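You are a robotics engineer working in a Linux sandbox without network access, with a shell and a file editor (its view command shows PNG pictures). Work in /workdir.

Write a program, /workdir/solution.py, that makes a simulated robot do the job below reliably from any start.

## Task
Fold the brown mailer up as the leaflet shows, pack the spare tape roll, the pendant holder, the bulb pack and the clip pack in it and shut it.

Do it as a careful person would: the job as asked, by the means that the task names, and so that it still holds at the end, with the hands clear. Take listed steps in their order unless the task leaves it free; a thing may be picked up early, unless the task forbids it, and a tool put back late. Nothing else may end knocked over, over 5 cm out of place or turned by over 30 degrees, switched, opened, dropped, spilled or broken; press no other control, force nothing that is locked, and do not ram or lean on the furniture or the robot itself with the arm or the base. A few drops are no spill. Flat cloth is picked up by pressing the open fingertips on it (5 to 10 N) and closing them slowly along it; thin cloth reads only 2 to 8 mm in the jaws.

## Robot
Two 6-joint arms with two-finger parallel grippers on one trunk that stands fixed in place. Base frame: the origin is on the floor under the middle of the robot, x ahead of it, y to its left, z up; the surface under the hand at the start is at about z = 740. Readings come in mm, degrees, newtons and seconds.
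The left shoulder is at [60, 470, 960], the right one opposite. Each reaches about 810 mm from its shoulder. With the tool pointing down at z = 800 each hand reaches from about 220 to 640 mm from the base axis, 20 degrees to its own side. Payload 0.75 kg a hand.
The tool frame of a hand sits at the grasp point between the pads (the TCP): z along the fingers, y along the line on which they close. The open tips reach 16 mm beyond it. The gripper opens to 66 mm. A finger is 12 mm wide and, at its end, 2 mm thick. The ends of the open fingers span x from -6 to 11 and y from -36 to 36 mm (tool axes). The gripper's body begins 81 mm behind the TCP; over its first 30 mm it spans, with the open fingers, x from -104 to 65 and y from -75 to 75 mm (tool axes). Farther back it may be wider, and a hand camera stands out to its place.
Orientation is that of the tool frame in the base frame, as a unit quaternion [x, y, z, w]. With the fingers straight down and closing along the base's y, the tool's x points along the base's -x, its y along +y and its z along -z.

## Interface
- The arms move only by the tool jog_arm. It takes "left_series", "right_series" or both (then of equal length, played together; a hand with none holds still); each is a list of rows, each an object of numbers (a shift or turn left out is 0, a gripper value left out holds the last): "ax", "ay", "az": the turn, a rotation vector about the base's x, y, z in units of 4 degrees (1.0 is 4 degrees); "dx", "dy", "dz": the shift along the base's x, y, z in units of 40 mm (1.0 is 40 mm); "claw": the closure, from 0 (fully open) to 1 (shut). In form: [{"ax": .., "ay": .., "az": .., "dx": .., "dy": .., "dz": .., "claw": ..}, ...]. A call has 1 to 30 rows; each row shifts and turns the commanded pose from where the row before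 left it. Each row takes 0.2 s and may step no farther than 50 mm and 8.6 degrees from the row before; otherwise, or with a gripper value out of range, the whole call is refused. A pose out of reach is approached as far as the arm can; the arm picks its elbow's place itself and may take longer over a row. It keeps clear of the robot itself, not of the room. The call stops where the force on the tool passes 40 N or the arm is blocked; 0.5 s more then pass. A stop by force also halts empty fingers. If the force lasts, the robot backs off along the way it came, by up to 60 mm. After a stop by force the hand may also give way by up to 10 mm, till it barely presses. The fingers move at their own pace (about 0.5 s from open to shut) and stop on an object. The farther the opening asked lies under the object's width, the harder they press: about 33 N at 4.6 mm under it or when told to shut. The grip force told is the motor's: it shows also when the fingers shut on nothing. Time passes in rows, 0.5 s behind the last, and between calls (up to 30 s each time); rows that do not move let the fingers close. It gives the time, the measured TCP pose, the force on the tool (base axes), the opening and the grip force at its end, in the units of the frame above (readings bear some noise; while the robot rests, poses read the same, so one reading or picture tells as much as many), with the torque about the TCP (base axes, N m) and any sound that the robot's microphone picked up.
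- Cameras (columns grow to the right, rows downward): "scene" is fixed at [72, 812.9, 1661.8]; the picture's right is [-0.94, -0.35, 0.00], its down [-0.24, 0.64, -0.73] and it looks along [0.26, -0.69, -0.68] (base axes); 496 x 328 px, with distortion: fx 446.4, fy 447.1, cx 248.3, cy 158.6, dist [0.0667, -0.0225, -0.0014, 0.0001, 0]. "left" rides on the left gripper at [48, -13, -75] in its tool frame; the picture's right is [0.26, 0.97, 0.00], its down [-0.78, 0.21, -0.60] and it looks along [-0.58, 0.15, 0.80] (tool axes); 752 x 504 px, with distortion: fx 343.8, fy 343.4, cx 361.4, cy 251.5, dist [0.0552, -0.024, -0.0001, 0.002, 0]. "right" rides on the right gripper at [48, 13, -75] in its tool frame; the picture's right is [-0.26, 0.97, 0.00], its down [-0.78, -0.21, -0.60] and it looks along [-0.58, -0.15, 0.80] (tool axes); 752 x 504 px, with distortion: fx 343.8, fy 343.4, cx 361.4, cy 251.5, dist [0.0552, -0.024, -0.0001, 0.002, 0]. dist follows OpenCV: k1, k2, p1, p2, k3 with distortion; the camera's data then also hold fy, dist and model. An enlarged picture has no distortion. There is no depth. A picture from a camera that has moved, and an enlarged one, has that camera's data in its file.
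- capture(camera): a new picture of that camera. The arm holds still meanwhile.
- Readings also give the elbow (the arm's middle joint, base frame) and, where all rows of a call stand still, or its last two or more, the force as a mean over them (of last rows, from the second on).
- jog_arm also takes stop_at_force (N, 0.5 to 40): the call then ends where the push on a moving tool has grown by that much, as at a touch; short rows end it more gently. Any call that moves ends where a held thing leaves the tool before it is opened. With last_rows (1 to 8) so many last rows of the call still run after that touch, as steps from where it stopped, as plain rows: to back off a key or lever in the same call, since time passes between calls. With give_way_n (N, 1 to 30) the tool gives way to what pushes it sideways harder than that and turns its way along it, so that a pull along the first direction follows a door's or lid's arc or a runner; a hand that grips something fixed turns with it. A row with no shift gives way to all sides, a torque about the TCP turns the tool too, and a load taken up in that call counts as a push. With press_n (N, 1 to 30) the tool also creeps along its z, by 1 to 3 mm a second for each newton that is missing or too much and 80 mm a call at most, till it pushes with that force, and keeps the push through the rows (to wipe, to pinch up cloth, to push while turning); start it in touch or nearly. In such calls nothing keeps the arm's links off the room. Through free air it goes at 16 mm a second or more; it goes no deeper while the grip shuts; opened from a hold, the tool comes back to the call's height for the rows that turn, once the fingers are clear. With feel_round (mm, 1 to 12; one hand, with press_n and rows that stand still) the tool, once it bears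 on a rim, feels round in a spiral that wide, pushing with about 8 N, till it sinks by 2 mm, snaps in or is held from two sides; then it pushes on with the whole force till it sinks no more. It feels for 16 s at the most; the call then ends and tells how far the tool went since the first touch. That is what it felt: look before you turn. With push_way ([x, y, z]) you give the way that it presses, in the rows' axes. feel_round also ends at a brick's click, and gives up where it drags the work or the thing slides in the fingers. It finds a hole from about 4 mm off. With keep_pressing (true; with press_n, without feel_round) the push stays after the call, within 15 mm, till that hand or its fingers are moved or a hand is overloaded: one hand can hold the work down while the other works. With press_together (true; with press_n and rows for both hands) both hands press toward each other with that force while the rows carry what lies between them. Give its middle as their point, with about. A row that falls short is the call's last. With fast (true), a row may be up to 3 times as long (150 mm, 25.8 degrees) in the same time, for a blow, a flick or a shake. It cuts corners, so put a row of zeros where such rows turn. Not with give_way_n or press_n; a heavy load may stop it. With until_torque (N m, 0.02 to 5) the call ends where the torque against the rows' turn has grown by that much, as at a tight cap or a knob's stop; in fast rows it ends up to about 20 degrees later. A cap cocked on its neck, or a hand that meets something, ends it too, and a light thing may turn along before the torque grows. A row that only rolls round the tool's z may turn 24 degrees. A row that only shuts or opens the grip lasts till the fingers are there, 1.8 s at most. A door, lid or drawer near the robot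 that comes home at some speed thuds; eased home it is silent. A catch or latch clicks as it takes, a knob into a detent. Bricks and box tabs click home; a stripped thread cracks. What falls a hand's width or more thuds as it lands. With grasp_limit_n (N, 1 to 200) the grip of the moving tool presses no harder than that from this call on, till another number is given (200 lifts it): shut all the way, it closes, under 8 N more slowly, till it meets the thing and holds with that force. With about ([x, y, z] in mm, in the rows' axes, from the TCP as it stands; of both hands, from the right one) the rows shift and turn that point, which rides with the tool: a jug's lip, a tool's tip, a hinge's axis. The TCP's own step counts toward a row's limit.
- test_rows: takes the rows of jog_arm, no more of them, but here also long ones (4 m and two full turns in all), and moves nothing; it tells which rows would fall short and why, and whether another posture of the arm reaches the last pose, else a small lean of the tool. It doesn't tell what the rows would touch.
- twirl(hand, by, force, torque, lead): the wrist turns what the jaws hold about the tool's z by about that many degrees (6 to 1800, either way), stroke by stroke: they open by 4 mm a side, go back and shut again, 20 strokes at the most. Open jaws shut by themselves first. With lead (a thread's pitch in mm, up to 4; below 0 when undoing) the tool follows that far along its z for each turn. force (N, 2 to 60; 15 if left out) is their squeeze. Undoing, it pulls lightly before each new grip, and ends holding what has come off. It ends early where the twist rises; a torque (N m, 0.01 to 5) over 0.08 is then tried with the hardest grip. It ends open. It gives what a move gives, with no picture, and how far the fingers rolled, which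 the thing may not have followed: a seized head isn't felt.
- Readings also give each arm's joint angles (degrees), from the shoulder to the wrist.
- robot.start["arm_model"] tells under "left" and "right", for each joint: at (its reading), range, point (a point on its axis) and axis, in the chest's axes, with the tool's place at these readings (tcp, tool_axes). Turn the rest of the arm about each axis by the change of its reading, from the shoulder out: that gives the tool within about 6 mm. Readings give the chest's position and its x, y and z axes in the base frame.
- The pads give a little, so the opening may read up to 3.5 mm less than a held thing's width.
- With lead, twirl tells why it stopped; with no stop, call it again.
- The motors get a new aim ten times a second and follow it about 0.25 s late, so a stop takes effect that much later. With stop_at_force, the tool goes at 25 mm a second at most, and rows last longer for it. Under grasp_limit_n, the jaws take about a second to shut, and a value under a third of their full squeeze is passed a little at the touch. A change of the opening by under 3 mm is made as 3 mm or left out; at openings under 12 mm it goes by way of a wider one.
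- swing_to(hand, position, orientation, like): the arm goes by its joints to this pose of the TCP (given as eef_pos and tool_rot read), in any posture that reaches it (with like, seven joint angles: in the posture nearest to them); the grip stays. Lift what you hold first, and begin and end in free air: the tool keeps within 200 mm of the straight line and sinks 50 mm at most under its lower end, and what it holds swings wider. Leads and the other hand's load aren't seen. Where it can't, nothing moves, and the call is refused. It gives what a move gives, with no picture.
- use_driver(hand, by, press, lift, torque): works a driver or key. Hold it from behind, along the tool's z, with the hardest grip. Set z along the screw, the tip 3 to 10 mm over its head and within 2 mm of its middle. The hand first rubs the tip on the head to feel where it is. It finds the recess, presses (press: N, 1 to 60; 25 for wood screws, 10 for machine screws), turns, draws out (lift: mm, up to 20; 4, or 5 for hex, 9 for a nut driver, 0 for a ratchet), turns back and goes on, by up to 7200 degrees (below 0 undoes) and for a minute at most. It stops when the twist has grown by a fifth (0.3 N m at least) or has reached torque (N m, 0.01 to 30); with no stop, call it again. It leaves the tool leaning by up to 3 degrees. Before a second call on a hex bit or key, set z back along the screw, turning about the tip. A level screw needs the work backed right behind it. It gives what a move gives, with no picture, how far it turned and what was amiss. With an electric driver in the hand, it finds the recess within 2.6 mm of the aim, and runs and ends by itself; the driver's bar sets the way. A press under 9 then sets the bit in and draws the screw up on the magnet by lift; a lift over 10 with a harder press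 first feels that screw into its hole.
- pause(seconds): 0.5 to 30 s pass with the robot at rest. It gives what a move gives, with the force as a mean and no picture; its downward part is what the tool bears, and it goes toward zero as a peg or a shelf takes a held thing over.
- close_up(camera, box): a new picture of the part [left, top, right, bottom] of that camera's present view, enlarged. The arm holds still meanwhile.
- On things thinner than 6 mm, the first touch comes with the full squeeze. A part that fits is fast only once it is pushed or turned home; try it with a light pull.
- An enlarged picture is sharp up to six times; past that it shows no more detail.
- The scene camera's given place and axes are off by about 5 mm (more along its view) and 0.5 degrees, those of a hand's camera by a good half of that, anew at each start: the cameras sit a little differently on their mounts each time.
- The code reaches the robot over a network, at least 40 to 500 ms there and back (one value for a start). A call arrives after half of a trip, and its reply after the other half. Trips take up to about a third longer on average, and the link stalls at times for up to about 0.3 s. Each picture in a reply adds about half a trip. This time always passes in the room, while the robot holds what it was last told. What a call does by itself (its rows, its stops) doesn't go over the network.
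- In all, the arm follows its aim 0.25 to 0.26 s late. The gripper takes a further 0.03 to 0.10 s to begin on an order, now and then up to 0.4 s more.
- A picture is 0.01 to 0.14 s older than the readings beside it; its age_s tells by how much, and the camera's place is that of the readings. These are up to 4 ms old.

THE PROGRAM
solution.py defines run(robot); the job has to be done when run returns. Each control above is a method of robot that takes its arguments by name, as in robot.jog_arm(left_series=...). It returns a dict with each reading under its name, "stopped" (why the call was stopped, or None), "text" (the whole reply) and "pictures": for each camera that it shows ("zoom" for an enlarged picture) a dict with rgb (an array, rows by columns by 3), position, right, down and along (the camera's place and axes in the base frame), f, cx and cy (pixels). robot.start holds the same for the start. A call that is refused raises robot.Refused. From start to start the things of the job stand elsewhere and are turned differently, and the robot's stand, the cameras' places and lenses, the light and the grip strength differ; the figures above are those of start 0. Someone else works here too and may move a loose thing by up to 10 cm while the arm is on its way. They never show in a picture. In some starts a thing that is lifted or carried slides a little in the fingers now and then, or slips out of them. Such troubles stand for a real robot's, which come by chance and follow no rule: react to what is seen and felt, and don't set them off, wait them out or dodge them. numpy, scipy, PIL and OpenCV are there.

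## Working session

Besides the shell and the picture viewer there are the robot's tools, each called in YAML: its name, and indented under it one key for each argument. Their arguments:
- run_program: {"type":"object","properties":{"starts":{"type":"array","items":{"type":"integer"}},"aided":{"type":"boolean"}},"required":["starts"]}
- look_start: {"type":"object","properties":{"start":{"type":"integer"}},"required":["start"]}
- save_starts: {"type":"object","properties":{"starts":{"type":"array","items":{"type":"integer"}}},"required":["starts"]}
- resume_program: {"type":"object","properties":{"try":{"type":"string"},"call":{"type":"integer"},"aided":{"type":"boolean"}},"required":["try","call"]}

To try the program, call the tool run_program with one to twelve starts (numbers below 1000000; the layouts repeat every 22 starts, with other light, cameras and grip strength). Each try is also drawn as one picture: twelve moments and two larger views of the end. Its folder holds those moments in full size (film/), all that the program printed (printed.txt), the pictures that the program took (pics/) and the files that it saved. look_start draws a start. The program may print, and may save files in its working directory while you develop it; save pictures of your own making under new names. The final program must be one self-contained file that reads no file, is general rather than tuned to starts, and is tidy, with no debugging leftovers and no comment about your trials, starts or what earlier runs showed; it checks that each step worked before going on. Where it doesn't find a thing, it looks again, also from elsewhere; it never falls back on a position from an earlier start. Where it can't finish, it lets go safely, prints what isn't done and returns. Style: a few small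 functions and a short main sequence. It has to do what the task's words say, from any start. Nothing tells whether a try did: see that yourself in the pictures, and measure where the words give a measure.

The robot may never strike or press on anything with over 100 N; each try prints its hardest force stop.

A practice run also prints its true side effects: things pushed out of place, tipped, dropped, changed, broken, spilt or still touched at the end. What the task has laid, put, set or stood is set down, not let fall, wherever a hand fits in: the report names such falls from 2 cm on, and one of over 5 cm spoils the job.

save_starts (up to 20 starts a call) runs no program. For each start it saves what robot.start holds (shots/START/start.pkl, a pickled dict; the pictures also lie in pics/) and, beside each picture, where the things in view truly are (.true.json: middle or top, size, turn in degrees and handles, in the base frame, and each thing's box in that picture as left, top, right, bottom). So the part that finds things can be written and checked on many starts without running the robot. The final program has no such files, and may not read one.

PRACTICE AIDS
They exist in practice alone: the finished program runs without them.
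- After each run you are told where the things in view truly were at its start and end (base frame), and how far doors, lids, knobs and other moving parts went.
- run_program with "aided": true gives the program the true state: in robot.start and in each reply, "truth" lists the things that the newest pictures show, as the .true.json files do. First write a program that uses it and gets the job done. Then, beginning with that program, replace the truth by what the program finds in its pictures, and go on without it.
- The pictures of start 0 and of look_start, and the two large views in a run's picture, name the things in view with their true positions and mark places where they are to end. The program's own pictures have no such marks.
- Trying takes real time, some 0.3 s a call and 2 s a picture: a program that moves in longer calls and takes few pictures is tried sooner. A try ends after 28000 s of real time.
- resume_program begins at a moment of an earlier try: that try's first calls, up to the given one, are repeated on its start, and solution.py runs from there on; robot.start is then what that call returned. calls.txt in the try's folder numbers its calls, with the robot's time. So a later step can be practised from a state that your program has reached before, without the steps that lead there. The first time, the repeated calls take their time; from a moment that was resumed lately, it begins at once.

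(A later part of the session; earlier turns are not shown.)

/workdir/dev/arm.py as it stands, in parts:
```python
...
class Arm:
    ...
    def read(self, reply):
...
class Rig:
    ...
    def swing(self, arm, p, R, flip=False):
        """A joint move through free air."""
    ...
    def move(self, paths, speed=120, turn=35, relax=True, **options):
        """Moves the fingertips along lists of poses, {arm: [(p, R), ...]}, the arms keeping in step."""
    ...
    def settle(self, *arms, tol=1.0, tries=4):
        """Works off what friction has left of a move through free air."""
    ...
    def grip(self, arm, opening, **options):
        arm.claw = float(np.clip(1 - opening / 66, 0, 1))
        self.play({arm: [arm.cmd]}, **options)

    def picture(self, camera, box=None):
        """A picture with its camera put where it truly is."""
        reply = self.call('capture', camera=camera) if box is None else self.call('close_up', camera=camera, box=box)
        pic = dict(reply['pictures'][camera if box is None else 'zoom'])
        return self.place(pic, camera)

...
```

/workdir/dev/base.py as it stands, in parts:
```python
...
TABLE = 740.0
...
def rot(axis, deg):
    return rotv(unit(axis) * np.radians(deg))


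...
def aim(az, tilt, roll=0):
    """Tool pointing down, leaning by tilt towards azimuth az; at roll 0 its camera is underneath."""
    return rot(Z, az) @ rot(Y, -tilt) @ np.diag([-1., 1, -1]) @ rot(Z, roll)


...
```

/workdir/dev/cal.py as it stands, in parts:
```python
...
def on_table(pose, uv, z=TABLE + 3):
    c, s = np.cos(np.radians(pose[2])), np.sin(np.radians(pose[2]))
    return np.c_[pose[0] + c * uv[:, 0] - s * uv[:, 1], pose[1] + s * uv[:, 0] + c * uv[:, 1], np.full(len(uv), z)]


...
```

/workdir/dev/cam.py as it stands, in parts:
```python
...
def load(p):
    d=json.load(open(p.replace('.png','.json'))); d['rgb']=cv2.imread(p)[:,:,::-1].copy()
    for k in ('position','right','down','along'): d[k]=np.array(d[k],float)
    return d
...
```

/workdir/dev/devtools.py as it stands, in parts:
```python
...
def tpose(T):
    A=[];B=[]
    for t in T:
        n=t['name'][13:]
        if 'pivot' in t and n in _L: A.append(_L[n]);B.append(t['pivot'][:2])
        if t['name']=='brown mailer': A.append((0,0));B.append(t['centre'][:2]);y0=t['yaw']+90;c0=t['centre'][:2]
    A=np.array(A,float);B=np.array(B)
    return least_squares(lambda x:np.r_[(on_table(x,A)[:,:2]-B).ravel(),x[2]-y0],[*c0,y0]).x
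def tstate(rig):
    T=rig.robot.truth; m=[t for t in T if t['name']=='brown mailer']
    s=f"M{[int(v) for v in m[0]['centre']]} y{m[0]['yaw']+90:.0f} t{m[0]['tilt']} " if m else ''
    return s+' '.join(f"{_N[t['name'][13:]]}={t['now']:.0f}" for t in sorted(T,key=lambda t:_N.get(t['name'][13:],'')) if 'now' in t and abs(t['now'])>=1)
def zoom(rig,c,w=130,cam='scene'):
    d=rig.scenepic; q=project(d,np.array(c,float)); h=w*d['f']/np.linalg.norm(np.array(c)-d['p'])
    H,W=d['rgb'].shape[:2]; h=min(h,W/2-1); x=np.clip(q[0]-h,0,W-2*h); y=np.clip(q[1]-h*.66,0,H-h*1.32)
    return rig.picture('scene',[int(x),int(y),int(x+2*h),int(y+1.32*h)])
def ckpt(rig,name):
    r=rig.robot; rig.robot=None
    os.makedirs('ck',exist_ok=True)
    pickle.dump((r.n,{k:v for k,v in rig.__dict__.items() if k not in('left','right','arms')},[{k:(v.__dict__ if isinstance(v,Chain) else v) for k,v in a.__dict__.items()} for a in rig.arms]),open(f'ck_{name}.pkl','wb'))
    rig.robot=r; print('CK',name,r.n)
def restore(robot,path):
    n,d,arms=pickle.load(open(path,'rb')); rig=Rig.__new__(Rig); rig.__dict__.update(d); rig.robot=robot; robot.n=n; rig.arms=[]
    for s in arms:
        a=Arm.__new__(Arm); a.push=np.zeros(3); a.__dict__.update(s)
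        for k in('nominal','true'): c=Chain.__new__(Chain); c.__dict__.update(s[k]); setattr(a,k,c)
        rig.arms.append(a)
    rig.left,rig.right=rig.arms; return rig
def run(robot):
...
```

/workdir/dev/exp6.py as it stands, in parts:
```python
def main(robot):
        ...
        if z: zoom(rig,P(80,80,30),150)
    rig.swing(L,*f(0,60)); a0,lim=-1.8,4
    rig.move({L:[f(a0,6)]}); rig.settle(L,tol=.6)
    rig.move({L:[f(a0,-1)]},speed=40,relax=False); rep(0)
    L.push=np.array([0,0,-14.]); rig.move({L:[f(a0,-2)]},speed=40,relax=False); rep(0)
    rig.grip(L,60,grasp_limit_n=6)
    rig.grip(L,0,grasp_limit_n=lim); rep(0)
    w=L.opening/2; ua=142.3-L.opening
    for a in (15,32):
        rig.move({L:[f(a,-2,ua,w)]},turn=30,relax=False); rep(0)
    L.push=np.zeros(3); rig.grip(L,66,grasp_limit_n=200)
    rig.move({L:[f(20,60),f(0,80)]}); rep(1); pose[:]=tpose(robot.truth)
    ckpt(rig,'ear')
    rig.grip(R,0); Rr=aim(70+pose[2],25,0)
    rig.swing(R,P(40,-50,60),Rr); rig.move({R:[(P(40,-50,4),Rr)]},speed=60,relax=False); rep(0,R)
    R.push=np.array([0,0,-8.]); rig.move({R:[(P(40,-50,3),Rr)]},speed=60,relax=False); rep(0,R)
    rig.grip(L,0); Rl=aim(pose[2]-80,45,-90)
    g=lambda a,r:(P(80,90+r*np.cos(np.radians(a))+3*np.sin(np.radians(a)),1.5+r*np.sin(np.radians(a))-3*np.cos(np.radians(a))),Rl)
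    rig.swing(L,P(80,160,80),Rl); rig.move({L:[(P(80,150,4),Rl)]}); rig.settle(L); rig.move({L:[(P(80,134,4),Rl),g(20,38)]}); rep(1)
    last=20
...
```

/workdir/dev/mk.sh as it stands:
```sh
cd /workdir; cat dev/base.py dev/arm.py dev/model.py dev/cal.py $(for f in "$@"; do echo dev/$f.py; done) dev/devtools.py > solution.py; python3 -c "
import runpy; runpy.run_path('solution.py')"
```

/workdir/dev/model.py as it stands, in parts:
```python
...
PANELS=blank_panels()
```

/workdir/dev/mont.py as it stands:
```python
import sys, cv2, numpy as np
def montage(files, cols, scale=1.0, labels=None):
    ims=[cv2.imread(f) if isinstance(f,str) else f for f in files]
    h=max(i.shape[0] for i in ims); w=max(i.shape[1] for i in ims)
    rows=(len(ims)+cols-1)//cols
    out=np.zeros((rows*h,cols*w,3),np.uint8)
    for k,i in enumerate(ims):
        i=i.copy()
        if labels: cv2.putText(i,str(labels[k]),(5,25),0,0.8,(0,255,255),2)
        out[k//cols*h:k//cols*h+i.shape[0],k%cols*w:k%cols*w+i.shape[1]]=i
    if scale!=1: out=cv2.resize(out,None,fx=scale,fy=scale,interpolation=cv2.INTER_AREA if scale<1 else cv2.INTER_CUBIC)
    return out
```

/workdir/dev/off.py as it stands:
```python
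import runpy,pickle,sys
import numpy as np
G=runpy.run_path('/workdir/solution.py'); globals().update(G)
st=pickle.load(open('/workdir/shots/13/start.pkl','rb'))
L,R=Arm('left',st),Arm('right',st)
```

resume_program:
  try: "009_start13"
  call: 33
  aided: true

```text
start 13: the program ran to its end; ended at 67 s after 15 calls; force stops 0; side effects: spares back is still touched; spares left back ear is still touched; picture: runs/022_start13/film.png
truly, at the start (base frame, mm): brown mailer middle [342.0, -2.0, 741.0], turned -79.0 degrees; spare tape roll middle [335.0, 346.0, 748.0], turned 62.0 degrees; brown mailer inside top [346.0, -1.0, 743.0], turned -79.0 degrees; pendant holder middle [542.0, 233.0, 756.0], turned -69.0 degrees; bulb pack middle [413.0, -310.0, 755.0], turned -80.0 degrees; clip pack middle [509.0, -315.0, 751.0], turned -84.0 degrees; brown mailer right outer wall middle [366.0, -122.0, 741.0], turned to -0.0 degrees (shut 90.0, open 0.0); brown mailer right front ear middle [282.0, -131.0, 741.0], turned to -0.0 degrees (shut 90.0, open 0.0); brown mailer right wall top middle [372.0, -154.0, 741.0], turned to 0.0 degrees (shut 90.0, open 0.0); brown mailer right inner wall middle [378.0, -185.0, 741.0], turned to 0.0 degrees (shut 90.0, open 0.0); brown mailer right back ear middle [447.0, -98.0, 741.0], turned to 0.0 degrees (shut 90.0, open 0.0); brown mailer front wall middle [259.0, -18.0, 741.0], turned to 0.0 degrees (shut 90.0, open 0.0); brown mailer back wall middle [427.0, 14.0, 741.0], turned to -0.0 degrees (shut 90.0, open 0.0); brown mailer right lid wing middle [529.0, -71.0, 741.0], turned to 0.0 degrees (shut 90.0, open 0.0); brown mailer left front ear middle [238.0, 95.0, 741.0], turned to -0.0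 degrees (shut 90.0, open 0.0); brown mailer left outer wall middle [319.0, 118.0, 741.0], turned to -0.0 degrees (shut 90.0, open 0.0)
truly, at the end (base frame, mm): brown mailer middle [343.0, -3.0, 742.0], turned -79.0 degrees; spare tape roll middle [335.0, 346.0, 748.0], turned 62.0 degrees; pendant holder middle [542.0, 233.0, 756.0], turned -69.0 degrees; bulb pack middle [413.0, -310.0, 755.0], turned -80.0 degrees; clip pack middle [509.0, -315.0, 751.0], turned -84.0 degrees; brown mailer left back ear middle [403.0, 125.0, 750.0], turned to 20.2 degrees (shut 90.0, open 0.0); brown mailer left outer wall middle [319.0, 118.0, 742.0], turned to 0.0 degrees (shut 90.0, open 0.0); brown mailer left lid wing middle [490.0, 133.0, 742.0], turned to 0.1 degrees (shut 90.0, open 0.0); brown mailer left wall top middle [312.0, 149.0, 742.0], turned to -0.0 degrees (shut 90.0, open 0.0); brown mailer back wall middle [427.0, 14.0, 741.0], turned to -0.0 degrees (shut 90.0, open 0.0); brown mailer left inner wall middle [306.0, 180.0, 742.0], turned to -0.0 degrees (shut 90.0, open 0.0); brown mailer lid middle [509.0, 31.0, 741.0], turned to 0.0 degrees (shut 90.0, open 0.0); brown mailer tuck flap middle [588.0, 47.0, 742.0], turned to -0.0 degrees (shut 90.0, open 0.0); brown mailer right back ear middle [448.0, -98.0, 742.0], turned to 0.0 degrees (shut 90.0, open 0.0); brown mailer right lid wing middle [531.0, -70.0, 742.0], turned to 0.0 degrees (shut 90.0, open 0.0); brown mailer right outer wall middle [367.0, -123.0, 742.0], turned to -0.0 degrees (shut 90.0, open 0.0)
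truly, parts that move: brown mailer right outer wall turns from 90 (shut) to 0 (open) degrees: -0 at the start, -0 to -0 on the way, -0 at the end; brown mailer right front ear turns from 90 (shut) to 0 (open) degrees: -0 at the start, -0 to -0 on the way, -0 at the end; brown mailer right wall top turns from 90 (shut) to 0 (open) degrees: 0 at the start, 0 to 0 on the way, 0 at the end; brown mailer right inner wall turns from 90 (shut) to 0 (open) degrees: 0 at the start, 0 to 0 on the way, 0 at the end; brown mailer right back ear turns from 90 (shut) to 0 (open) degrees: 0 at the start, 0 to 0 on the way, 0 at the end; brown mailer front wall turns from 90 (shut) to 0 (open) degrees: 0 at the start, 0 to 0 on the way, -0 at the end; brown mailer back wall turns from 90 (shut) to 0 (open) degrees: -0 at the start, -0 to -0 on the way, -0 at the end; brown mailer right lid wing turns from 90 (shut) to 0 (open) degrees: 0 at the start, 0 to 0 on the way, 0 at the end
41 65.9 [80.9 76.6  4.7] [ 81.3 142.5   1.8] [-0.7  0.5  2.2] M[342, -2, 741] y11 t0 
43 65.9 [80.4 78.   2.7] [ 80.8 143.9   0.2] [ 2.3 -1.1 18.8] M[342, -2, 742] y11 t0 
46 63.8 [80.4 78.2  2.2] [ 80.8 142.   -0.3] [-0.9 -1.7 17.6] M[342, -2, 742] y11 t0 
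48 62.5 [80.3 77.8  2.6] [ 80.  138.4  17.8] [-5.3 10.  16.3] M[343, -2, 742] y11 t0 bearL=20
Traceback (most recent call last):
  File "solution.py", line 531, in run
    try: main(dev)
         ~~~~^^^^^
  File "solution.py", line 464, in main
    rig.move({L:[f(a,-2,ua,w)]},turn=30,relax=False); rep(0)
    ~~~~~~~~^^^^^^^^^^^^^^^^^^^^^^^^^^^^^^^^^^^^^^^^
  File "solution.py", line 240, in move
    lines = {arm: arm.line(poses, speed, turn) for arm, poses in paths.items()}
                  ~~~~~~~~^^^^^^^^^^^^^^^^^^^^
  File "solution.py", line 157, in line
    q = self.solve(p0 + (p - p0) * t, rotv(w * t) @ R0, q)
  File "solution.py", line 147, in solve
    raise Failed(f'the {self.name} hand cannot reach {np.round(p)}')
<run_path>.Failed: the left hand cannot reach [401. 117. 758.]
```

```bash
cd /workdir && cat > /tmp/a.py <<'EOF'
import sys; sys.path.insert(0,'/workdir/dev')
from off import *
import json,glob
c=L.nominal; P=c.points
print('shoulder',P[0],P[1],'a',np.linalg.norm(P[2]-P[1]),'b',np.linalg.norm(P[4]-P[2]),'tool',np.linalg.norm(c.tcp-P[4])); print(c.range)
for s in range(22):
    th={}
    for f in glob.glob(f'shots/{s}/pics/*.true.json'):
        for t in json.load(open(f))['things']: th[t['name']]=t
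    st=pickle.load(open(f'shots/{s}/start.pkl','rb'))
    m=th['brown mailer']; out=f"{s} M{[int(v) for v in m['centre'][:2]]} {m['yaw']+90:.0f} sh{np.round(np.array(st['arm_model']['left']['point'][1])+st['chest position']).astype(int)}"
    for n in ('spare tape roll','pendant holder','bulb pack','clip pack','leaflet'):
        out+=f" {[int(v) for v in th[n]['centre'][:2]]}" if n in th else ' -'
    print(out, [k for k in th if not k.startswith('brown') and k not in('spare tape roll','pendant holder','bulb pack','clip pack','leaflet')])
print(th.get('leaflet'))
EOF
python3 /tmp/a.py
```

```text
shoulder [ 60.  469.9 912. ] [ 60.  469.9 960. ] a 305.85305295190375 b 300.0394307420276 tool 199.70971433558262
[[-175.  175.]
 [-104.   70.]
 [   2.  178.]
 [-175.  175.]
 [-105.  126.]
 [-175.  175.]]
0 M[358, -53] -22 sh[ 60 470 960] [296, 263] [480, 215] [312, -340] [409, -285] - []
1 M[351, 22] -1 sh[ 60 470 960] [274, 319] [469, 210] [334, -284] [497, -294] - []
2 M[385, -14] -30 sh[ 60 470 960] [342, 218] [467, 252] [346, -307] [467, -321] - []
3 M[339, -46] -20 sh[ 60 470 960] [300, 248] [429, 298] [290, -326] [435, -323] - []
4 M[377, -142] 5 sh[ 60 470 960] [355, 234] [450, 220] [259, -378] [486, -414] - []
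5 M[331, -2] -26 sh[ 60 470 960] [445, 275] [525, 221] [325, -324] [391, -355] - []
6 M[333, -27] 15 sh[ 60 470 960] [299, 341] [492, 252] [277, -307] [507, -306] - []
7 M[347, -49] -21 sh[ 60 470 960] [432, 273] [310, 228] [345, -287] [419, -302] - []
8 M[358, -41] -34 sh[ 60 470 960] [303, 340] [512, 288] [329, -311] [406, -312] - []
9 M[353, -7] 23 sh[ 60 470 960] [281, 275] [553, 310] [392, -300] [468, -333] - []
10 M[369, -35] -26 sh[ 60 470 960] [446, 261] [536, 221] [261, -312] [404, -287] - []
11 M[341, 20] 22 sh[ 60 470 960] [438, 314] [567, 281] [416, -295] [532, -299] - []
12 M[327, -6] -5 sh[ 60 470 960] [378, 311] [467, 268] [318, -304] [446, -303] - []
13 M[342, -2] 11 sh[ 60 470 960] [335, 346] [542, 233] [413, -310] [509, -315] - []
14 M[333, 39] 1 sh[ 60 470 960] [296, 328] [520, 266] [322, -309] [491, -306] - []
15 M[334, 21] -29 sh[ 60 470 960] [385, 315] [506, 210] [425, -323] [545, -309] - []
16 M[319, -15] -8 sh[ 60 470 960] [346, 342] [573, 224] [390, -317] [510, -336] - []
17 M[361, -25] -22 sh[ 60 470 960] [409, 278] [330, 219] [260, -316] [400, -300] - []
18 M[337, 35] -6 sh[ 60 470 960] [367, 341] [451, 358] [269, -301] [449, -279] - []
19 M[333, 6] 12 sh[ 60 470 960] [432, 309] [518, 300] [303, -324] [563, -303] - []
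20 M[371, -36] -29 sh[ 60 470 960] [277, 285] [448, 248] [397, -319] [539, -288] - []
21 M[332, 23] 2 sh[ 60 470 960] [372, 321] [460, 289] [328, -321] [422, -297] - []
None
```

View /workdir/runs/022_start13/film.png

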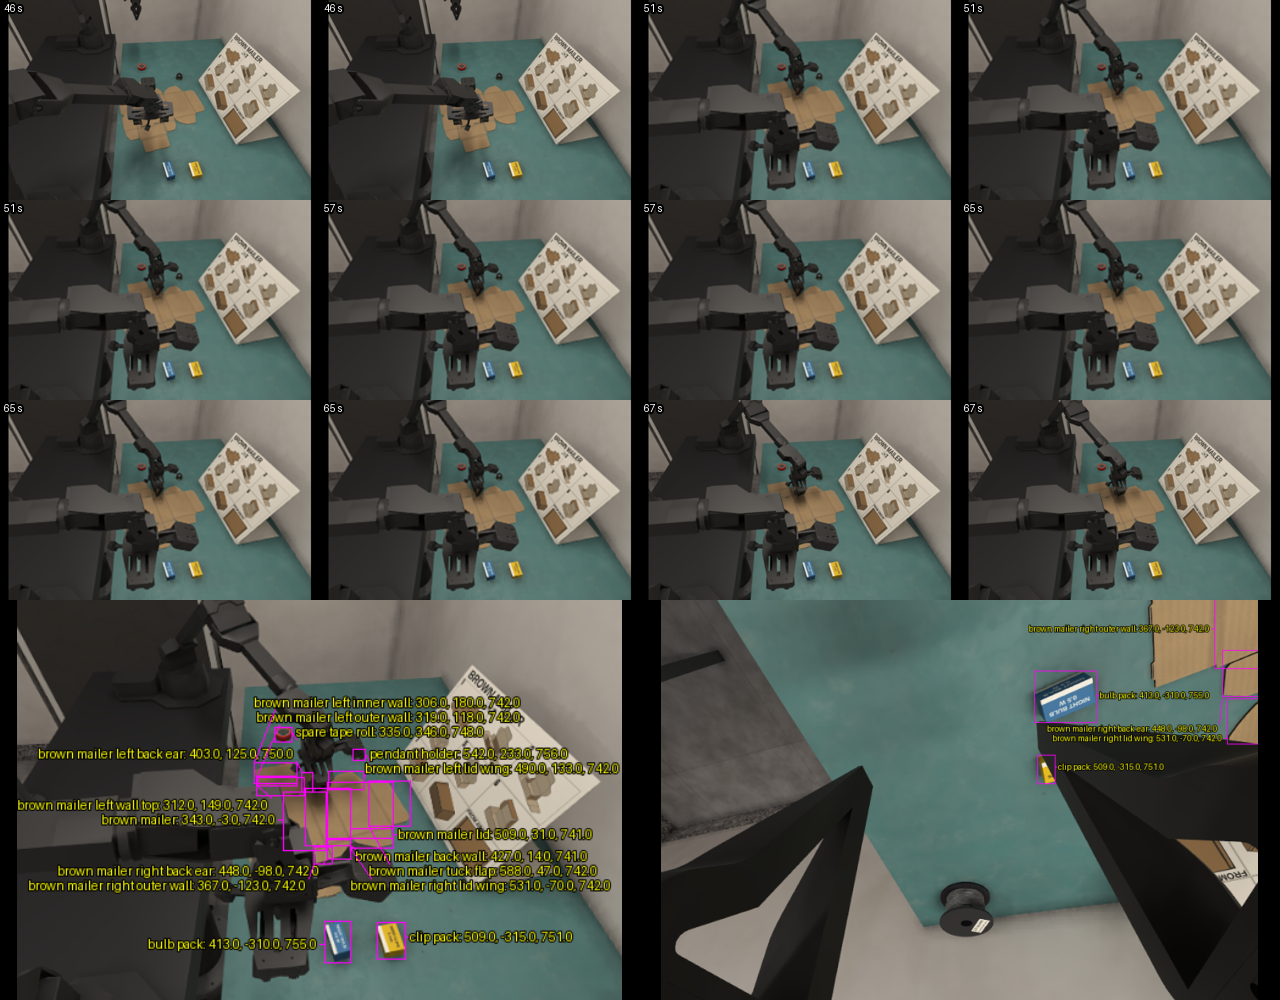

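```bash
cd /workdir && sed -i 's/for a in (15,32):/for a in (25,):/; s/f(20,60),f(0,80)/f(15,50),f(0,80)/' dev/exp6.py && sh dev/mk.sh exp6
```

```text
(no output)
```

resume_program:
  try: "009_start13"
  call: 33
  aided: true

```text
start 13: the program ran to its end; ended at 123 s after 51 calls; force stops 0; side effects: spares is still touched; picture: runs/023_start13/film.png
truly, at the start (base frame, mm): brown mailer middle [342.0, -2.0, 741.0], turned -79.0 degrees; spare tape roll middle [335.0, 346.0, 748.0], turned 62.0 degrees; brown mailer inside top [346.0, -1.0, 743.0], turned -79.0 degrees; pendant holder middle [542.0, 233.0, 756.0], turned -69.0 degrees; bulb pack middle [413.0, -310.0, 755.0], turned -80.0 degrees; clip pack middle [509.0, -315.0, 751.0], turned -84.0 degrees; brown mailer right outer wall middle [366.0, -122.0, 741.0], turned to -0.0 degrees (shut 90.0, open 0.0); brown mailer right front ear middle [282.0, -131.0, 741.0], turned to -0.0 degrees (shut 90.0, open 0.0); brown mailer right wall top middle [372.0, -154.0, 741.0], turned to 0.0 degrees (shut 90.0, open 0.0); brown mailer right inner wall middle [378.0, -185.0, 741.0], turned to 0.0 degrees (shut 90.0, open 0.0); brown mailer right back ear middle [447.0, -98.0, 741.0], turned to 0.0 degrees (shut 90.0, open 0.0); brown mailer front wall middle [259.0, -18.0, 741.0], turned to 0.0 degrees (shut 90.0, open 0.0); brown mailer back wall middle [427.0, 14.0, 741.0], turned to -0.0 degrees (shut 90.0, open 0.0); brown mailer right lid wing middle [529.0, -71.0, 741.0], turned to 0.0 degrees (shut 90.0, open 0.0); brown mailer left front ear middle [238.0, 95.0, 741.0], turned to -0.0 degrees (shut 90.0, open 0.0); brown mailer left outer wall middle [319.0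, 118.0, 741.0], turned to -0.0 degrees (shut 90.0, open 0.0)
truly, at the end (base frame, mm): brown mailer middle [347.0, -9.0, 741.0], turned -79.0 degrees; spare tape roll middle [335.0, 346.0, 748.0], turned 62.0 degrees; brown mailer inside top [351.0, -9.0, 743.0], turned -79.0 degrees; pendant holder middle [542.0, 233.0, 756.0], turned -69.0 degrees; bulb pack middle [413.0, -310.0, 755.0], turned -80.0 degrees; clip pack middle [509.0, -315.0, 751.0], turned -84.0 degrees; brown mailer left back ear middle [413.0, 97.0, 766.0], turned to 83.7 degrees (shut 90.0, open 0.0); brown mailer back wall middle [431.0, 6.0, 741.0], turned to 0.0 degrees (shut 90.0, open 0.0); brown mailer right back ear middle [451.0, -107.0, 742.0], turned to 0.0 degrees (shut 90.0, open 0.0); brown mailer right outer wall middle [369.0, -130.0, 742.0], turned to 0.0 degrees (shut 90.0, open 0.0); brown mailer left outer wall middle [324.0, 111.0, 742.0], turned to 0.0 degrees (shut 90.0, open 0.0); brown mailer left wall top middle [318.0, 143.0, 742.0], turned to -0.0 degrees (shut 90.0, open 0.0); brown mailer left lid wing middle [495.0, 124.0, 742.0], turned to 0.1 degrees (shut 90.0, open 0.0); brown mailer left inner wall middle [313.0, 174.0, 742.0], turned to -0.0 degrees (shut 90.0, open 0.0); brown mailer right wall top middle [375.0, -161.0, 742.0], turned to -0.0 degrees (shut 90.0, open 0.0); brown mailer lid middle [513.0, 22.0, 741.0], turned to -0.0 degrees (shut 90.0, open 0.0)
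truly, parts that move: brown mailer right outer wall turns from 90 (shut) to 0 (open) degrees: -0 at the start, -0 to -0 on the way, 0 at the end; brown mailer right front ear turns from 90 (shut) to 0 (open) degrees: -0 at the start, -0 to -0 on the way, -0 at the end; brown mailer right wall top turns from 90 (shut) to 0 (open) degrees: 0 at the start, 0 to 0 on the way, -0 at the end; brown mailer right inner wall turns from 90 (shut) to 0 (open) degrees: 0 at the start, 0 to 0 on the way, 0 at the end; brown mailer right back ear turns from 90 (shut) to 0 (open) degrees: 0 at the start, 0 to 0 on the way, 0 at the end; brown mailer front wall turns from 90 (shut) to 0 (open) degrees: 0 at the start, 0 to 0 on the way, 0 at the end; brown mailer back wall turns from 90 (shut) to 0 (open) degrees: -0 at the start, -0 to -0 on the way, 0 at the end; brown mailer right lid wing turns from 90 (shut) to 0 (open) degrees: 0 at the start, 0 to 0 on the way, 0 at the end
41 65.9 [79.6 78.5  3.2] [ 80.1 144.4   1. ] [-2.6  2.3  2.5] M[342, -2, 741] y11 t0 
43 65.5 [80.1 78.2  2.7] [ 80.6 143.7   0.3] [ 1.2 -0.7 20.8] M[342, -2, 742] y11 t0 
46 63.6 [80.1 78.7  2.3] [ 80.5 142.3  -0.2] [-1.  -1.6 17.7] M[342, -2, 742] y11 t0 
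48 61.2 [80.1 76.   2.9] [ 79.4 132.3  26.7] [-6.5 13.2 18.3] M[344, -5, 742] y12 t0 bearL=31
51 65.9 [79.6 79.8 80.2] [ 79.7 145.7  80.3] [-0.4  0.2 -1. ] M[343, -5, 741] y12 t0 bearL=10
CK ear 52
56 0.0 [ 41.3 -47.6   7.4] [ 41.3 -47.6   7.4] [-3.6 -4.7  2.7] M[343, -5, 741] y12 t0 bearL=10
58 0.0 [ 42.  -48.5   5.1] [ 42.  -48.5   5.1] [ 2.4  5.  13. ] M[343, -5, 741] y12 t0 bearL=10
65 0.0 [ 86.2 136.5   6.4] [ 86.2 136.5   6.4] [-1.8 10.3  0.4] M[346, -8, 741] y11 t0 bearL=12
68 0.0 [81.  92.9 39.1] [81.  92.9 39.1] [-3.   3.7  2.8] M[347, -9, 741] y11 t0 bearL=80
70 0.0 [ 78.9 127.6   8.6] [ 78.9 127.6   8.6] [ 1.  -1.6  2.5] M[347, -9, 741] y11 t0 bearL=39
72 0.0 [81.4 76.9 37.5] [81.4 76.9 37.5] [-3.   4.7  2.7] M[347, -9, 741] y11 t0 bearL=104
74 0.0 [ 79.2 121.5  22.9] [ 79.2 121.5  22.9] [ 0.2 -1.8  2. ] M[347, -9, 741] y11 t0 bearL=52
76 0.0 [81.3 62.  30.2] [81.3 62.  30.2] [-2.8  4.7  4.2] M[347, -9, 741] y11 t0 bearL=130
79 0.0 [ 79.8 108.6  34. ] [ 79.8 108.6  34. ] [ 0.4 -1.5  1.6] M[347, -9, 741] y11 t0 bearL=68
81 0.0 [80.7 52.2 16. ] [80.7 52.2 16. ] [-2.8  2.8  3.8] M[347, -9, 741] y11 t0 bearL=158
84 0.0 [79.7 91.9 37.5] [79.7 91.9 37.5] [ 3.9 -3.9 -4.2] M[347, -9, 741] y11 t0 bearL=84
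```

```bash
cd /workdir
cat > dev/steps.py <<'EOF'


class Mailer:
    """Where the mailer lies and how far its creases are bent; v, az and roll are given as for the left arm."""

    def __init__(self, pose):
        self.pose, self.angles = np.array(pose, float), dict.fromkeys(PANELS, 0.0)

    def at(self, u, v, z):
        return on_table(self.pose, np.array([[u, v]], float), TABLE + z)[0]

    def local(self, p):
        return rot(Z, -self.pose[2]) @ (p - self.at(0, 0, 0))

    def hand(self, arm, u, v, z, az, tilt, roll=0):
        return self.at(u, v * arm.side, z), aim(az * arm.side + self.pose[2], tilt, roll * arm.side)


def lift(rig, *arms, to=130):
    """Takes the hands straight up."""
    for arm in arms:
        arm.push = np.zeros(3)
    rig.move({a: [(np.r_[a.pose(a.goal)[0][:2], TABLE + to], a.pose(a.goal)[1])] for a in arms})


def park(rig, *arms):
    for arm in arms:
        rig.swing(arm, np.array([330, 430. * arm.side, 1000]), aim(0, 0))


def press(rig, poses, force):
    """Sets fingertips down from just above, {arm: (p, R)}, and presses with them."""
    rig.move({arm: [(p + 7 * Z, R)] for arm, (p, R) in poses.items()})
    rig.settle(*poses, tol=0.7)
    rig.move({arm: [(p - Z, R)] for arm, (p, R) in poses.items()}, speed=40, relax=False)
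    for arm in poses:
        arm.push = -force * Z
    rig.move({arm: [(p - 2 * Z, R)] for arm, (p, R) in poses.items()}, relax=False)


def touching(p, R):
    """The pose in which the lowest corner of the shut fingertips is at p's height."""
    return p + Z * (5.4 * abs(R[2, 0]) + 1.5 * abs(R[2, 1])), R


def drag(rig, box, goal):
    """Slides the mailer to a pose with a fingertip on either side."""
    spot = lambda m, arm: touching(*m.hand(arm, 0, 125, 3, -90, 20, -90))
    for arm in rig.arms:
        rig.grip(arm, 0)
        p, R = spot(box, arm)
        rig.swing(arm, p + 90 * Z, R)
    press(rig, {arm: spot(box, arm) for arm in rig.arms}, 4)
    way = [Mailer(box.pose + (goal - box.pose) * t) for t in np.linspace(0, 1, 7)[1:]]
    rig.move({arm: [(spot(m, arm)[0] - 2 * Z, spot(m, arm)[1]) for m in way] for arm in rig.arms}, speed=50, relax=False)
    box.pose = np.array(goal, float)
    lift(rig, *rig.arms, to=90)


def pinch_up(rig, box, arm, edge, out, az, turn, lean=0):
    """Lifts a flap: one fingertip holds the card down, the other bears on the flap's cut edge, and the hand turns."""
    s = arm.side
    edge, out = box.at(edge[0], edge[1] * s, 3), rot(Z, box.pose[2] + out * s) @ X
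    R0 = box.hand(arm, 0, 0, 0, az, lean)[1]

    def pose(angle, width, gap=0):
        R = rot(np.cross(out, Z), angle) @ R0
        return touching(edge + out * (gap - width), R0)[0] + R[:, 1] * np.sign(R[:, 1] @ out) * width / 2, R

    rig.grip(arm, 66, grasp_limit_n=200)
    p, R = pose(-1.8, 66, 2.5)
    rig.swing(arm, p + 90 * Z, R)
    press(rig, {arm: (p, R)}, 14)
    rig.grip(arm, 60, grasp_limit_n=6)
    rig.grip(arm, 0, grasp_limit_n=5)
    rep(rig, box, arm)
    width = arm.opening
    rig.move({arm: [(p - 2 * Z, R) for p, R in (pose(a, width) for a in np.linspace(0, turn, 11)[1:])]}, turn=30, relax=False)
    rep(rig, box, arm, 1)
    arm.push = np.zeros(3)
    rig.grip(arm, 66, grasp_limit_n=200)
    p, R = pose(turn, width)
    rig.move({arm: [(p - 45 * R[:, 2], R), (p - 45 * R[:, 2] + 60 * Z, pose(turn / 2, width)[1])]})
EOF
cat >> dev/devtools.py <<'EOF'
def rep(rig,box,arm,z=0,c=(0,0,40),w=230):
    rig.picture(arm.name); p,R=arm.pose(); h=arm.opening/2*R[:,1]
    print(rig.robot.n,arm.name[0],arm.opening,*( [box.local(p-h),box.local(p+h)] if arm.opening>2 else [box.local(p)]),arm.force,tstate(rig))
    if z: zoom(rig,box.at(*c),w); print('   ',tstate(rig))
def sync(rig,box,cam='scene'):
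    rig.picture(cam); box.pose=tpose(rig.robot.truth); print(rig.robot.n,'sync',box.pose,tstate(rig))
EOF
sed -i 's#dev/cal.py \$#dev/cal.py dev/steps.py $#' dev/mk.sh
cat > dev/exp7.py <<'EOF'
def main(robot):
    rig=restore(robot,'/workdir/runs/009_start13/ck_cal.pkl'); box=rig.box=Mailer(rig.pose)
    L,R=rig.arms
    drag(rig,box,np.array([360,0,0.])); park(rig,R); sync(rig,box); ckpt(rig,'drag')
    pinch_up(rig,box,L,(-114.5,70),180,-90,45); sync(rig,box); ckpt(rig,'front')
    pinch_up(rig,box,L,(112,103),0,-90,50); park(rig,L); sync(rig,box); ckpt(rig,'back'); zoom(rig,box.at(60,0,30),250)
EOF
python3 - <<'EOF'
s=open('/workdir/dev/devtools.py').read()
s=s.replace("""    pickle.dump((r.n,{k:v for k,v in rig.__dict__.items() if k not in('left','right','arms')}""","""    pickle.dump((r.n,{k:(v.__dict__ if k=='box' else v) for k,v in rig.__dict__.items() if k not in('left','right','arms')}""")
s=s.replace("    rig.left,rig.right=rig.arms; return rig","    if 'box' in d: rig.box=Mailer(d['box']['pose']); rig.box.__dict__.update(d['box'])\n    rig.left,rig.right=rig.arms; return rig")
open('/workdir/dev/devtools.py','w').write(s)
EOF
sh dev/mk.sh exp7
```

```text
(no output)
```

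resume_program:
  try: "009_start13"
  call: 33
  aided: true

```text
start 13: the program ran to its end; ended at 125 s after 50 calls; force stops 0; side effects: none; picture: runs/024_start13/film.png
truly, at the start (base frame, mm): brown mailer middle [342.0, -2.0, 741.0], turned -79.0 degrees; spare tape roll middle [335.0, 346.0, 748.0], turned 62.0 degrees; brown mailer inside top [346.0, -1.0, 743.0], turned -79.0 degrees; pendant holder middle [542.0, 233.0, 756.0], turned -69.0 degrees; bulb pack middle [413.0, -310.0, 755.0], turned -80.0 degrees; clip pack middle [509.0, -315.0, 751.0], turned -84.0 degrees; brown mailer right outer wall middle [366.0, -122.0, 741.0], turned to -0.0 degrees (shut 90.0, open 0.0); brown mailer right front ear middle [282.0, -131.0, 741.0], turned to -0.0 degrees (shut 90.0, open 0.0); brown mailer right wall top middle [372.0, -154.0, 741.0], turned to 0.0 degrees (shut 90.0, open 0.0); brown mailer right inner wall middle [378.0, -185.0, 741.0], turned to 0.0 degrees (shut 90.0, open 0.0); brown mailer right back ear middle [447.0, -98.0, 741.0], turned to 0.0 degrees (shut 90.0, open 0.0); brown mailer front wall middle [259.0, -18.0, 741.0], turned to 0.0 degrees (shut 90.0, open 0.0); brown mailer back wall middle [427.0, 14.0, 741.0], turned to -0.0 degrees (shut 90.0, open 0.0); brown mailer right lid wing middle [529.0, -71.0, 741.0], turned to 0.0 degrees (shut 90.0, open 0.0); brown mailer left front ear middle [238.0, 95.0, 741.0], turned to -0.0 degrees (shut 90.0, open 0.0); brown mailer left outer wall middle [319.0, 118.0, 741.0], turned to -0.0 degrees (shut 90.0, open 0.0)
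truly, at the end (base frame, mm): brown mailer middle [316.0, 11.0, 742.0], turned -92.0 degrees; spare tape roll middle [335.0, 346.0, 748.0], turned 62.0 degrees; pendant holder middle [542.0, 233.0, 756.0], turned -69.0 degrees; bulb pack middle [413.0, -310.0, 755.0], turned -80.0 degrees; clip pack middle [509.0, -315.0, 751.0], turned -84.0 degrees; brown mailer left inner wall middle [323.0, 198.0, 742.0], turned to -0.0 degrees (shut 90.0, open 0.0); brown mailer right inner wall middle [309.0, -175.0, 743.0], turned to 0.3 degrees (shut 90.0, open 0.0); brown mailer left wall top middle [321.0, 166.0, 742.0], turned to 0.0 degrees (shut 90.0, open 0.0); brown mailer right wall top middle [311.0, -143.0, 742.0], turned to 0.4 degrees (shut 90.0, open 0.0); brown mailer left outer wall middle [320.0, 134.0, 742.0], turned to 0.1 degrees (shut 90.0, open 0.0); brown mailer left back ear middle [404.0, 123.0, 742.0], turned to 0.1 degrees (shut 90.0, open 0.0); brown mailer left front ear middle [236.0, 129.0, 742.0], turned to 0.1 degrees (shut 90.0, open 0.0); brown mailer right outer wall middle [312.0, -111.0, 742.0], turned to 0.6 degrees (shut 90.0, open 0.0); brown mailer right back ear middle [396.0, -106.0, 742.0], turned to 0.6 degrees (shut 90.0, open 0.0); brown mailer right front ear middle [228.0, -101.0, 742.0], turned to 1.1 degrees (shut 90.0, open 0.0)
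truly, parts that move: brown mailer right outer wall turns from 90 (shut) to 0 (open) degrees: -0 at the start, -0 to 0.6 on the way, 0.6 at the end; brown mailer right front ear turns from 90 (shut) to 0 (open) degrees: -0 at the start, -0 to 1.1 on the way, 1.1 at the end; brown mailer right wall top turns from 90 (shut) to 0 (open) degrees: 0 at the start, 0 to 0.4 on the way, 0.4 at the end; brown mailer right inner wall turns from 90 (shut) to 0 (open) degrees: 0 at the start, 0 to 0.3 on the way, 0.3 at the end; brown mailer right back ear turns from 90 (shut) to 0 (open) degrees: 0 at the start, 0 to 0.6 on the way, 0.6 at the end; brown mailer front wall turns from 90 (shut) to 0 (open) degrees: 0 at the start, 0 to 0.1 on the way, 0.1 at the end; brown mailer back wall turns from 90 (shut) to 0 (open) degrees: -0 at the start, -0.2 to -0 on the way, -0.2 at the end; brown mailer right lid wing turns from 90 (shut) to 0 (open) degrees: 0 at the start, 0 to 0 on the way, 0 at the end
48 sync [355.   -1.    3.1] M[355, -1, 742] y3 t0 
CK drag 48
57 l 63.5 [-113.6   69.2   -0.1] [-50.1  69.4   2.3] [ 2.1 -1.5 20.6] M[355, -1, 742] y3 t0 
59 l 29.6 [-70.6  78.7  22.4] [-47.6  78.    3.8] [-4.1 -0.6 14.5] M[354, 8, 742] y2 t0 
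    M[354, 9, 741] y2 t0 
63 sync [364.2   4.6   1.8] M[364, 5, 742] y2 t0 
CK front 63
75 l 63.8 [ 49.1 103.8   2.5] [112.8 103.5   0.4] [ 2.  -0.4 22. ] M[364, 5, 742] y2 t0 
77 l 21.7 [ 47.3 106.4   3.3] [ 62.5 108.2  18.7] [ 3.5 -4.1 11.3] M[365, 6, 742] y3 t0 
    M[366, 6, 742] y3 t0 
82 sync [316.   11.3  -1.9] M[316, 11, 742] y-2 t0 fearR=1
CK back 82
```

```bash
cd /workdir && python3 - <<'EOF'
s=open('dev/steps.py').read()
i=s.index("    press(rig, {arm: (p, R)}, 14)")
s=s[:i]+'''    press(rig, {arm: (p, R)}, hold)
    rig.grip(arm, 60, grasp_limit_n=squeeze + 2)
    rig.grip(arm, 0, grasp_limit_n=squeeze)
    rep(rig, box, arm)
    width = arm.opening
    for part in np.split(np.linspace(0, turn, 13)[1:], parts):
        rig.move({arm: [(p - 2 * Z, R) for p, R in (pose(a, width) for a in part)]}, turn=30, relax=False)
        rep(rig, box, arm)
    arm.push = np.zeros(3)
    p, R = pose(turn, width)
    arm.claw = 1 - min(arm.opening + 4, 66) / 66
    rig.move({arm: [(p + 6 * Z, R)]}, grasp_limit_n=200)
    rig.move({arm: [(p - 45 * R[:, 2] + 6 * Z, R), (p - 45 * R[:, 2] + 60 * Z, pose(turn / 2, width)[1])]})
'''
s=s.replace("turn, lean=0):","turn, lean=0, hold=14, squeeze=5, parts=1):")
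open('dev/steps.py','w').write(s)
EOF
cat > dev/exp7.py <<'EOF'
def main(robot):
    rig=restore(robot,'/workdir/runs/024_start13/ck_drag.pkl'); box=rig.box
    L,R=rig.arms
    pinch_up(rig,box,L,(-114.5,70),180,-90,24,hold=16,squeeze=6,parts=4); sync(rig,box)
    pinch_up(rig,box,L,(-114.5,70),180,-90,24,hold=20,squeeze=10,parts=4); sync(rig,box)
    pinch_up(rig,box,L,(112,103),0,-90,40,hold=20,squeeze=10,parts=4); sync(rig,box)
EOF
sh dev/mk.sh exp7
```

```text
(no output)
```

resume_program:
  try: "024_start13"
  call: 48
  aided: true

```text
start 13: the program ran to its end; ended at 149 s after 67 calls; force stops 0; side effects: none; picture: runs/025_start13/film.png
truly, at the start (base frame, mm): brown mailer middle [342.0, -2.0, 741.0], turned -79.0 degrees; spare tape roll middle [335.0, 346.0, 748.0], turned 62.0 degrees; brown mailer inside top [346.0, -1.0, 743.0], turned -79.0 degrees; pendant holder middle [542.0, 233.0, 756.0], turned -69.0 degrees; bulb pack middle [413.0, -310.0, 755.0], turned -80.0 degrees; clip pack middle [509.0, -315.0, 751.0], turned -84.0 degrees; brown mailer right outer wall middle [366.0, -122.0, 741.0], turned to -0.0 degrees (shut 90.0, open 0.0); brown mailer right front ear middle [282.0, -131.0, 741.0], turned to -0.0 degrees (shut 90.0, open 0.0); brown mailer right wall top middle [372.0, -154.0, 741.0], turned to 0.0 degrees (shut 90.0, open 0.0); brown mailer right inner wall middle [378.0, -185.0, 741.0], turned to 0.0 degrees (shut 90.0, open 0.0); brown mailer right back ear middle [447.0, -98.0, 741.0], turned to 0.0 degrees (shut 90.0, open 0.0); brown mailer front wall middle [259.0, -18.0, 741.0], turned to 0.0 degrees (shut 90.0, open 0.0); brown mailer back wall middle [427.0, 14.0, 741.0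], turned to -0.0 degrees (shut 90.0, open 0.0); brown mailer right lid wing middle [529.0, -71.0, 741.0], turned to 0.0 degrees (shut 90.0, open 0.0); brown mailer left front ear middle [238.0, 95.0, 741.0], turned to -0.0 degrees (shut 90.0, open 0.0); brown mailer left outer wall middle [319.0, 118.0, 741.0], turned to -0.0 degrees (shut 90.0, open 0.0)
truly, at the end (base frame, mm): brown mailer middle [345.0, 15.0, 742.0], turned -88.0 degrees; brown mailer inside top [349.0, 15.0, 743.0], turned -88.0 degrees; pendant holder middle [542.0, 233.0, 756.0], turned -69.0 degrees; bulb pack middle [413.0, -310.0, 755.0], turned -80.0 degrees; clip pack middle [509.0, -315.0, 751.0], turned -84.0 degrees; brown mailer left outer wall middle [342.0, 137.0, 741.0], turned to -0.0 degrees (shut 90.0, open 0.0); brown mailer left back ear middle [426.0, 132.0, 742.0], turned to 0.9 degrees (shut 90.0, open 0.0); brown mailer left wall top middle [341.0, 170.0, 742.0], turned to 0.1 degrees (shut 90.0, open 0.0); brown mailer left inner wall middle [340.0, 201.0, 742.0], turned to -0.0 degrees (shut 90.0, open 0.0); brown mailer back wall middle [431.0, 17.0, 741.0], turned to -0.0 degrees (shut 90.0, open 0.0); brown mailer left front ear middle [258.0, 127.0, 742.0], turned to 0.0 degrees (shut 90.0, open 0.0); brown mailer left lid wing middle [513.0, 123.0, 742.0], turned to 0.0 degrees (shut 90.0, open 0.0); brown mailer lid middle [515.0, 20.0, 742.0], turned to 0.1 degrees (shut 90.0, open 0.0); brown mailer right back ear middle [433.0, -97.0, 742.0], turned to 0.0 degrees (shut 90.0, open 0.0); brown mailer right outer wall middle [349.0, -108.0, 742.0], turned to 0.0 degrees (shut 90.0, open 0.0); brown mailer tuck flap middle [595.0, 23.0, 742.0], turned to -0.0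 degrees (shut 90.0, open 0.0)
truly, parts that move: brown mailer right outer wall turns from 90 (shut) to 0 (open) degrees: -0 at the start, -0 to -0 on the way, 0 at the end; brown mailer right front ear turns from 90 (shut) to 0 (open) degrees: -0 at the start, -0 to -0 on the way, 0 at the end; brown mailer right wall top turns from 90 (shut) to 0 (open) degrees: 0 at the start, 0 to 0 on the way, 0 at the end; brown mailer right inner wall turns from 90 (shut) to 0 (open) degrees: 0 at the start, 0 to 0 on the way, 0 at the end; brown mailer right back ear turns from 90 (shut) to 0 (open) degrees: 0 at the start, 0 to 0 on the way, 0 at the end; brown mailer front wall turns from 90 (shut) to 0 (open) degrees: 0 at the start, 0 to 13.5 on the way, 0.4 at the end; brown mailer back wall turns from 90 (shut) to 0 (open) degrees: -0 at the start, -0 to -0 on the way, -0 at the end; brown mailer right lid wing turns from 90 (shut) to 0 (open) degrees: 0 at the start, 0 to 0 on the way, 0 at the end
58 l 62.9 [-113.5   68.7   -0.2] [-50.7  68.8   2.2] [ 0.2 -1.2 19.2] M[355, -1, 742] y3 t0 
60 l 62.5 [-113.2   69.4    8. ] [-50.9  68.8   2.4] [-5.3  4.  17.1] M[354, -1, 741] y2 t0 front=8
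62 l 62.3 [-111.9   69.5   13.7] [-50.6  68.5   2.8] [-8.1  2.8 17. ] M[354, -1, 741] y2 t0 front=14
64 l 43.5 [-93.6  72.2  14.1] [-51.7  70.3   2.9] [ 0.3 -4.2 13.4] M[353, 0, 742] y2 t0 
66 l 17.3 [-73.3  77.9   8.8] [-57.1  77.3   3. ] [-2.   2.1 11.2] M[348, 5, 741] y2 t0 
69 sync [346.4   5.8   2.1] M[346, 6, 742] y2 t0 
81 l 63.3 [-113.6   69.7    0.1] [-50.3  69.9   2.5] [ 0.   0.9 21.2] M[346, 6, 742] y2 t0 
83 l 62.9 [-113.    70.1    7.8] [-50.3  70.    2.3] [-4.9  4.3 20.1] M[346, 5, 741] y2 t0 front=8
85 l 62.5 [-111.8   71.    13.9] [-50.3  69.9   2.8] [-8.3  4.6 20.7] M[345, 5, 741] y1 t0 front=14
87 l 49.2 [-97.5  73.4  15. ] [-50.   70.9   2.5] [-5.4  0.6 18. ] M[345, 5, 742] y0 t0 
89 l 20.7 [-73.3  78.2   9.9] [-53.8  77.2   3.1] [-2.1 -1.7 13.7] M[341, 10, 741] y0 t0 
92 sync [340.2  10.8   0.6] M[340, 11, 742] y1 t0 
104 l 62.7 [ 50.4 101.9   2.5] [113.1 101.7   0.5] [-4.1  4.1 23.6] M[340, 11, 742] y1 t0 
106 l 54.1 [ 46.8 103.9   2.6] [100.3 105.9  10.2] [ 7.6 -4.2 13.4] M[340, 11, 742] y3 t0 
108 l 29.4 [ 47.6 103.9   2.7] [ 75.7 105.6  11. ] [-0.8 -0.9  9.8] M[342, 11, 742] y3 t0 
110 l 0.0 [ 55.  106.9   3. ] [ 0.5 -2.1  3.7] M[346, 13, 742] y2 t0 
112 l 0.0 [ 56.1 109.7   2.6] [ 3.8 -2.7 13.5] M[346, 14, 742] y2 t0 
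115 sync [345.5  14.9   1.8] M[345, 15, 742] y2 t0
```

```bash
cd /workdir && python3 -c "
import pickle
L=pickle.load(open('runs/025_start13/log.pkl','rb'))
for n,k,a,o in L:
    if k=='jog_arm' and (55<n<66 or 78<n<89 or 101<n<108): print(n,len(a['left_series']),a.get('grasp_limit_n'),o['time_s'],o['left_opening'],o['left_grasp_force'],o['left_force'],o['left_wrist_torque'],o['left_joint angles'])
"; ls runs/025_start13/pics | grep png | tr '\n' ' '
```

```text
56 1 8 77.5 62.9 6.9 [1.5, -0.2, 18.6] [0.22, -0.65, -0.01] [63.6, 38.4, 0.0, 93.6, -3.0, 47.9, -24.5]
57 1 6 83.1 62.9 6.6 [0.2, -1.2, 19.2] [0.16, -0.68, -0.02] [63.5, 38.4, 0.0, 93.6, -3.0, 47.9, -24.5]
59 3 None 84.6 62.5 6.0 [-5.3, 4.0, 17.1] [-0.06, -0.71, 0.11] [60.5, 39.9, 0.0, 89.7, 5.2, 54.0, -33.4]
61 3 None 86.0 62.3 4.4 [-8.1, 2.8, 17.0] [-0.01, -0.77, 0.24] [58.6, 41.4, 0.0, 86.5, 9.7, 58.9, -38.1]
63 3 None 88.0 43.5 0.0 [0.3, -4.2, 13.4] [0.02, -0.05, -0.13] [55.8, 43.7, 0.0, 82.8, 13.5, 63.8, -44.0]
65 3 None 89.6 17.3 0.0 [-2.0, 2.1, 11.2] [-0.17, -0.25, -0.01] [53.3, 46.4, 0.0, 79.1, 16.0, 69.1, -46.9]
79 1 12 105.2 63.3 7.7 [2.7, -1.3, 27.4] [0.44, -0.79, 0.0] [63.9, 36.8, 0.0, 96.7, -3.0, 46.4, -25.0]
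80 1 10 111.3 63.3 8.5 [0.0, 0.9, 21.2] [0.01, -0.66, -0.06] [63.9, 36.8, 0.0, 96.8, -3.0, 46.3, -25.0]
82 3 None 113.0 62.9 8.0 [-4.9, 4.3, 20.1] [-0.07, -0.8, 0.28] [60.9, 38.2, 0.0, 93.2, 5.2, 52.2, -33.7]
84 3 None 114.7 62.5 7.9 [-8.3, 4.6, 20.7] [-0.04, -0.68, 0.23] [58.8, 39.8, 0.0, 89.8, 9.7, 57.6, -39.2]
86 3 None 116.3 49.2 0.1 [-5.4, 0.6, 18.0] [-0.15, -0.46, -0.05] [56.3, 41.8, 0.0, 86.4, 13.1, 62.1, -45.1]
88 3 None 117.8 20.7 0.0 [-2.1, -1.7, 13.7] [-0.18, -0.29, -0.02] [53.6, 44.8, 0.0, 82.1, 15.3, 67.8, -48.3]
102 1 12 133.7 62.9 7.7 [-0.8, 1.2, 23.7] [0.06, 0.66, -0.07] [44.1, 47.5, 0.0, 75.0, 1.3, 59.6, -49.3]
103 1 10 139.3 62.7 8.1 [-4.1, 4.1, 23.6] [-0.07, 0.47, 0.0] [44.1, 47.5, 0.0, 75.0, 1.3, 59.7, -49.3]
105 3 None 140.8 54.1 0.0 [7.6, -4.2, 13.4] [0.15, 0.47, 0.07] [47.6, 41.5, 0.0, 86.4, -8.3, 47.6, -37.5]
107 3 None 142.3 29.4 0.1 [-0.8, -0.9, 9.8] [0.18, 0.25, 0.03] [51.9, 38.6, 0.0, 93.9, -21.3, 40.3, -21.9]
062_scene.png 074_left.png 076_left.png 078_left.png 080_left.png 083_left.png 086_scene.png 101_left.png 103_left.png 105_left.png 107_left.png 110_left.png 113_scene.png 127_left.png 129_left.png 131_left.png 133_left.png 135_left.png 139_scene.png 
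```

```bash
cd /workdir && cat > dev/m.py <<'EOF'
import sys,glob,cv2; sys.path.insert(0,'/workdir/dev')
from mont import montage
run=glob.glob(f'/workdir/runs/{sys.argv[1]}_*')[0]; cols=int(sys.argv[2]); sc=float(sys.argv[3])
fs=sorted(glob.glob(run+'/pics/*.png')); sel=sys.argv[4:]
if sel==['z']: fs=[f for f in fs if 'zoom' in f]
elif sel: fs=[f for f in fs if str(int(f.split('/')[-1].split('_')[0])) in sel]
cv2.imwrite('/workdir/v/a.png',montage(fs,cols,sc,[f.split('/')[-1][:-4] for f in fs]))
EOF
python3 dev/m.py 025 2 0.9 74 76 78 80
```

```text
(no output)
```

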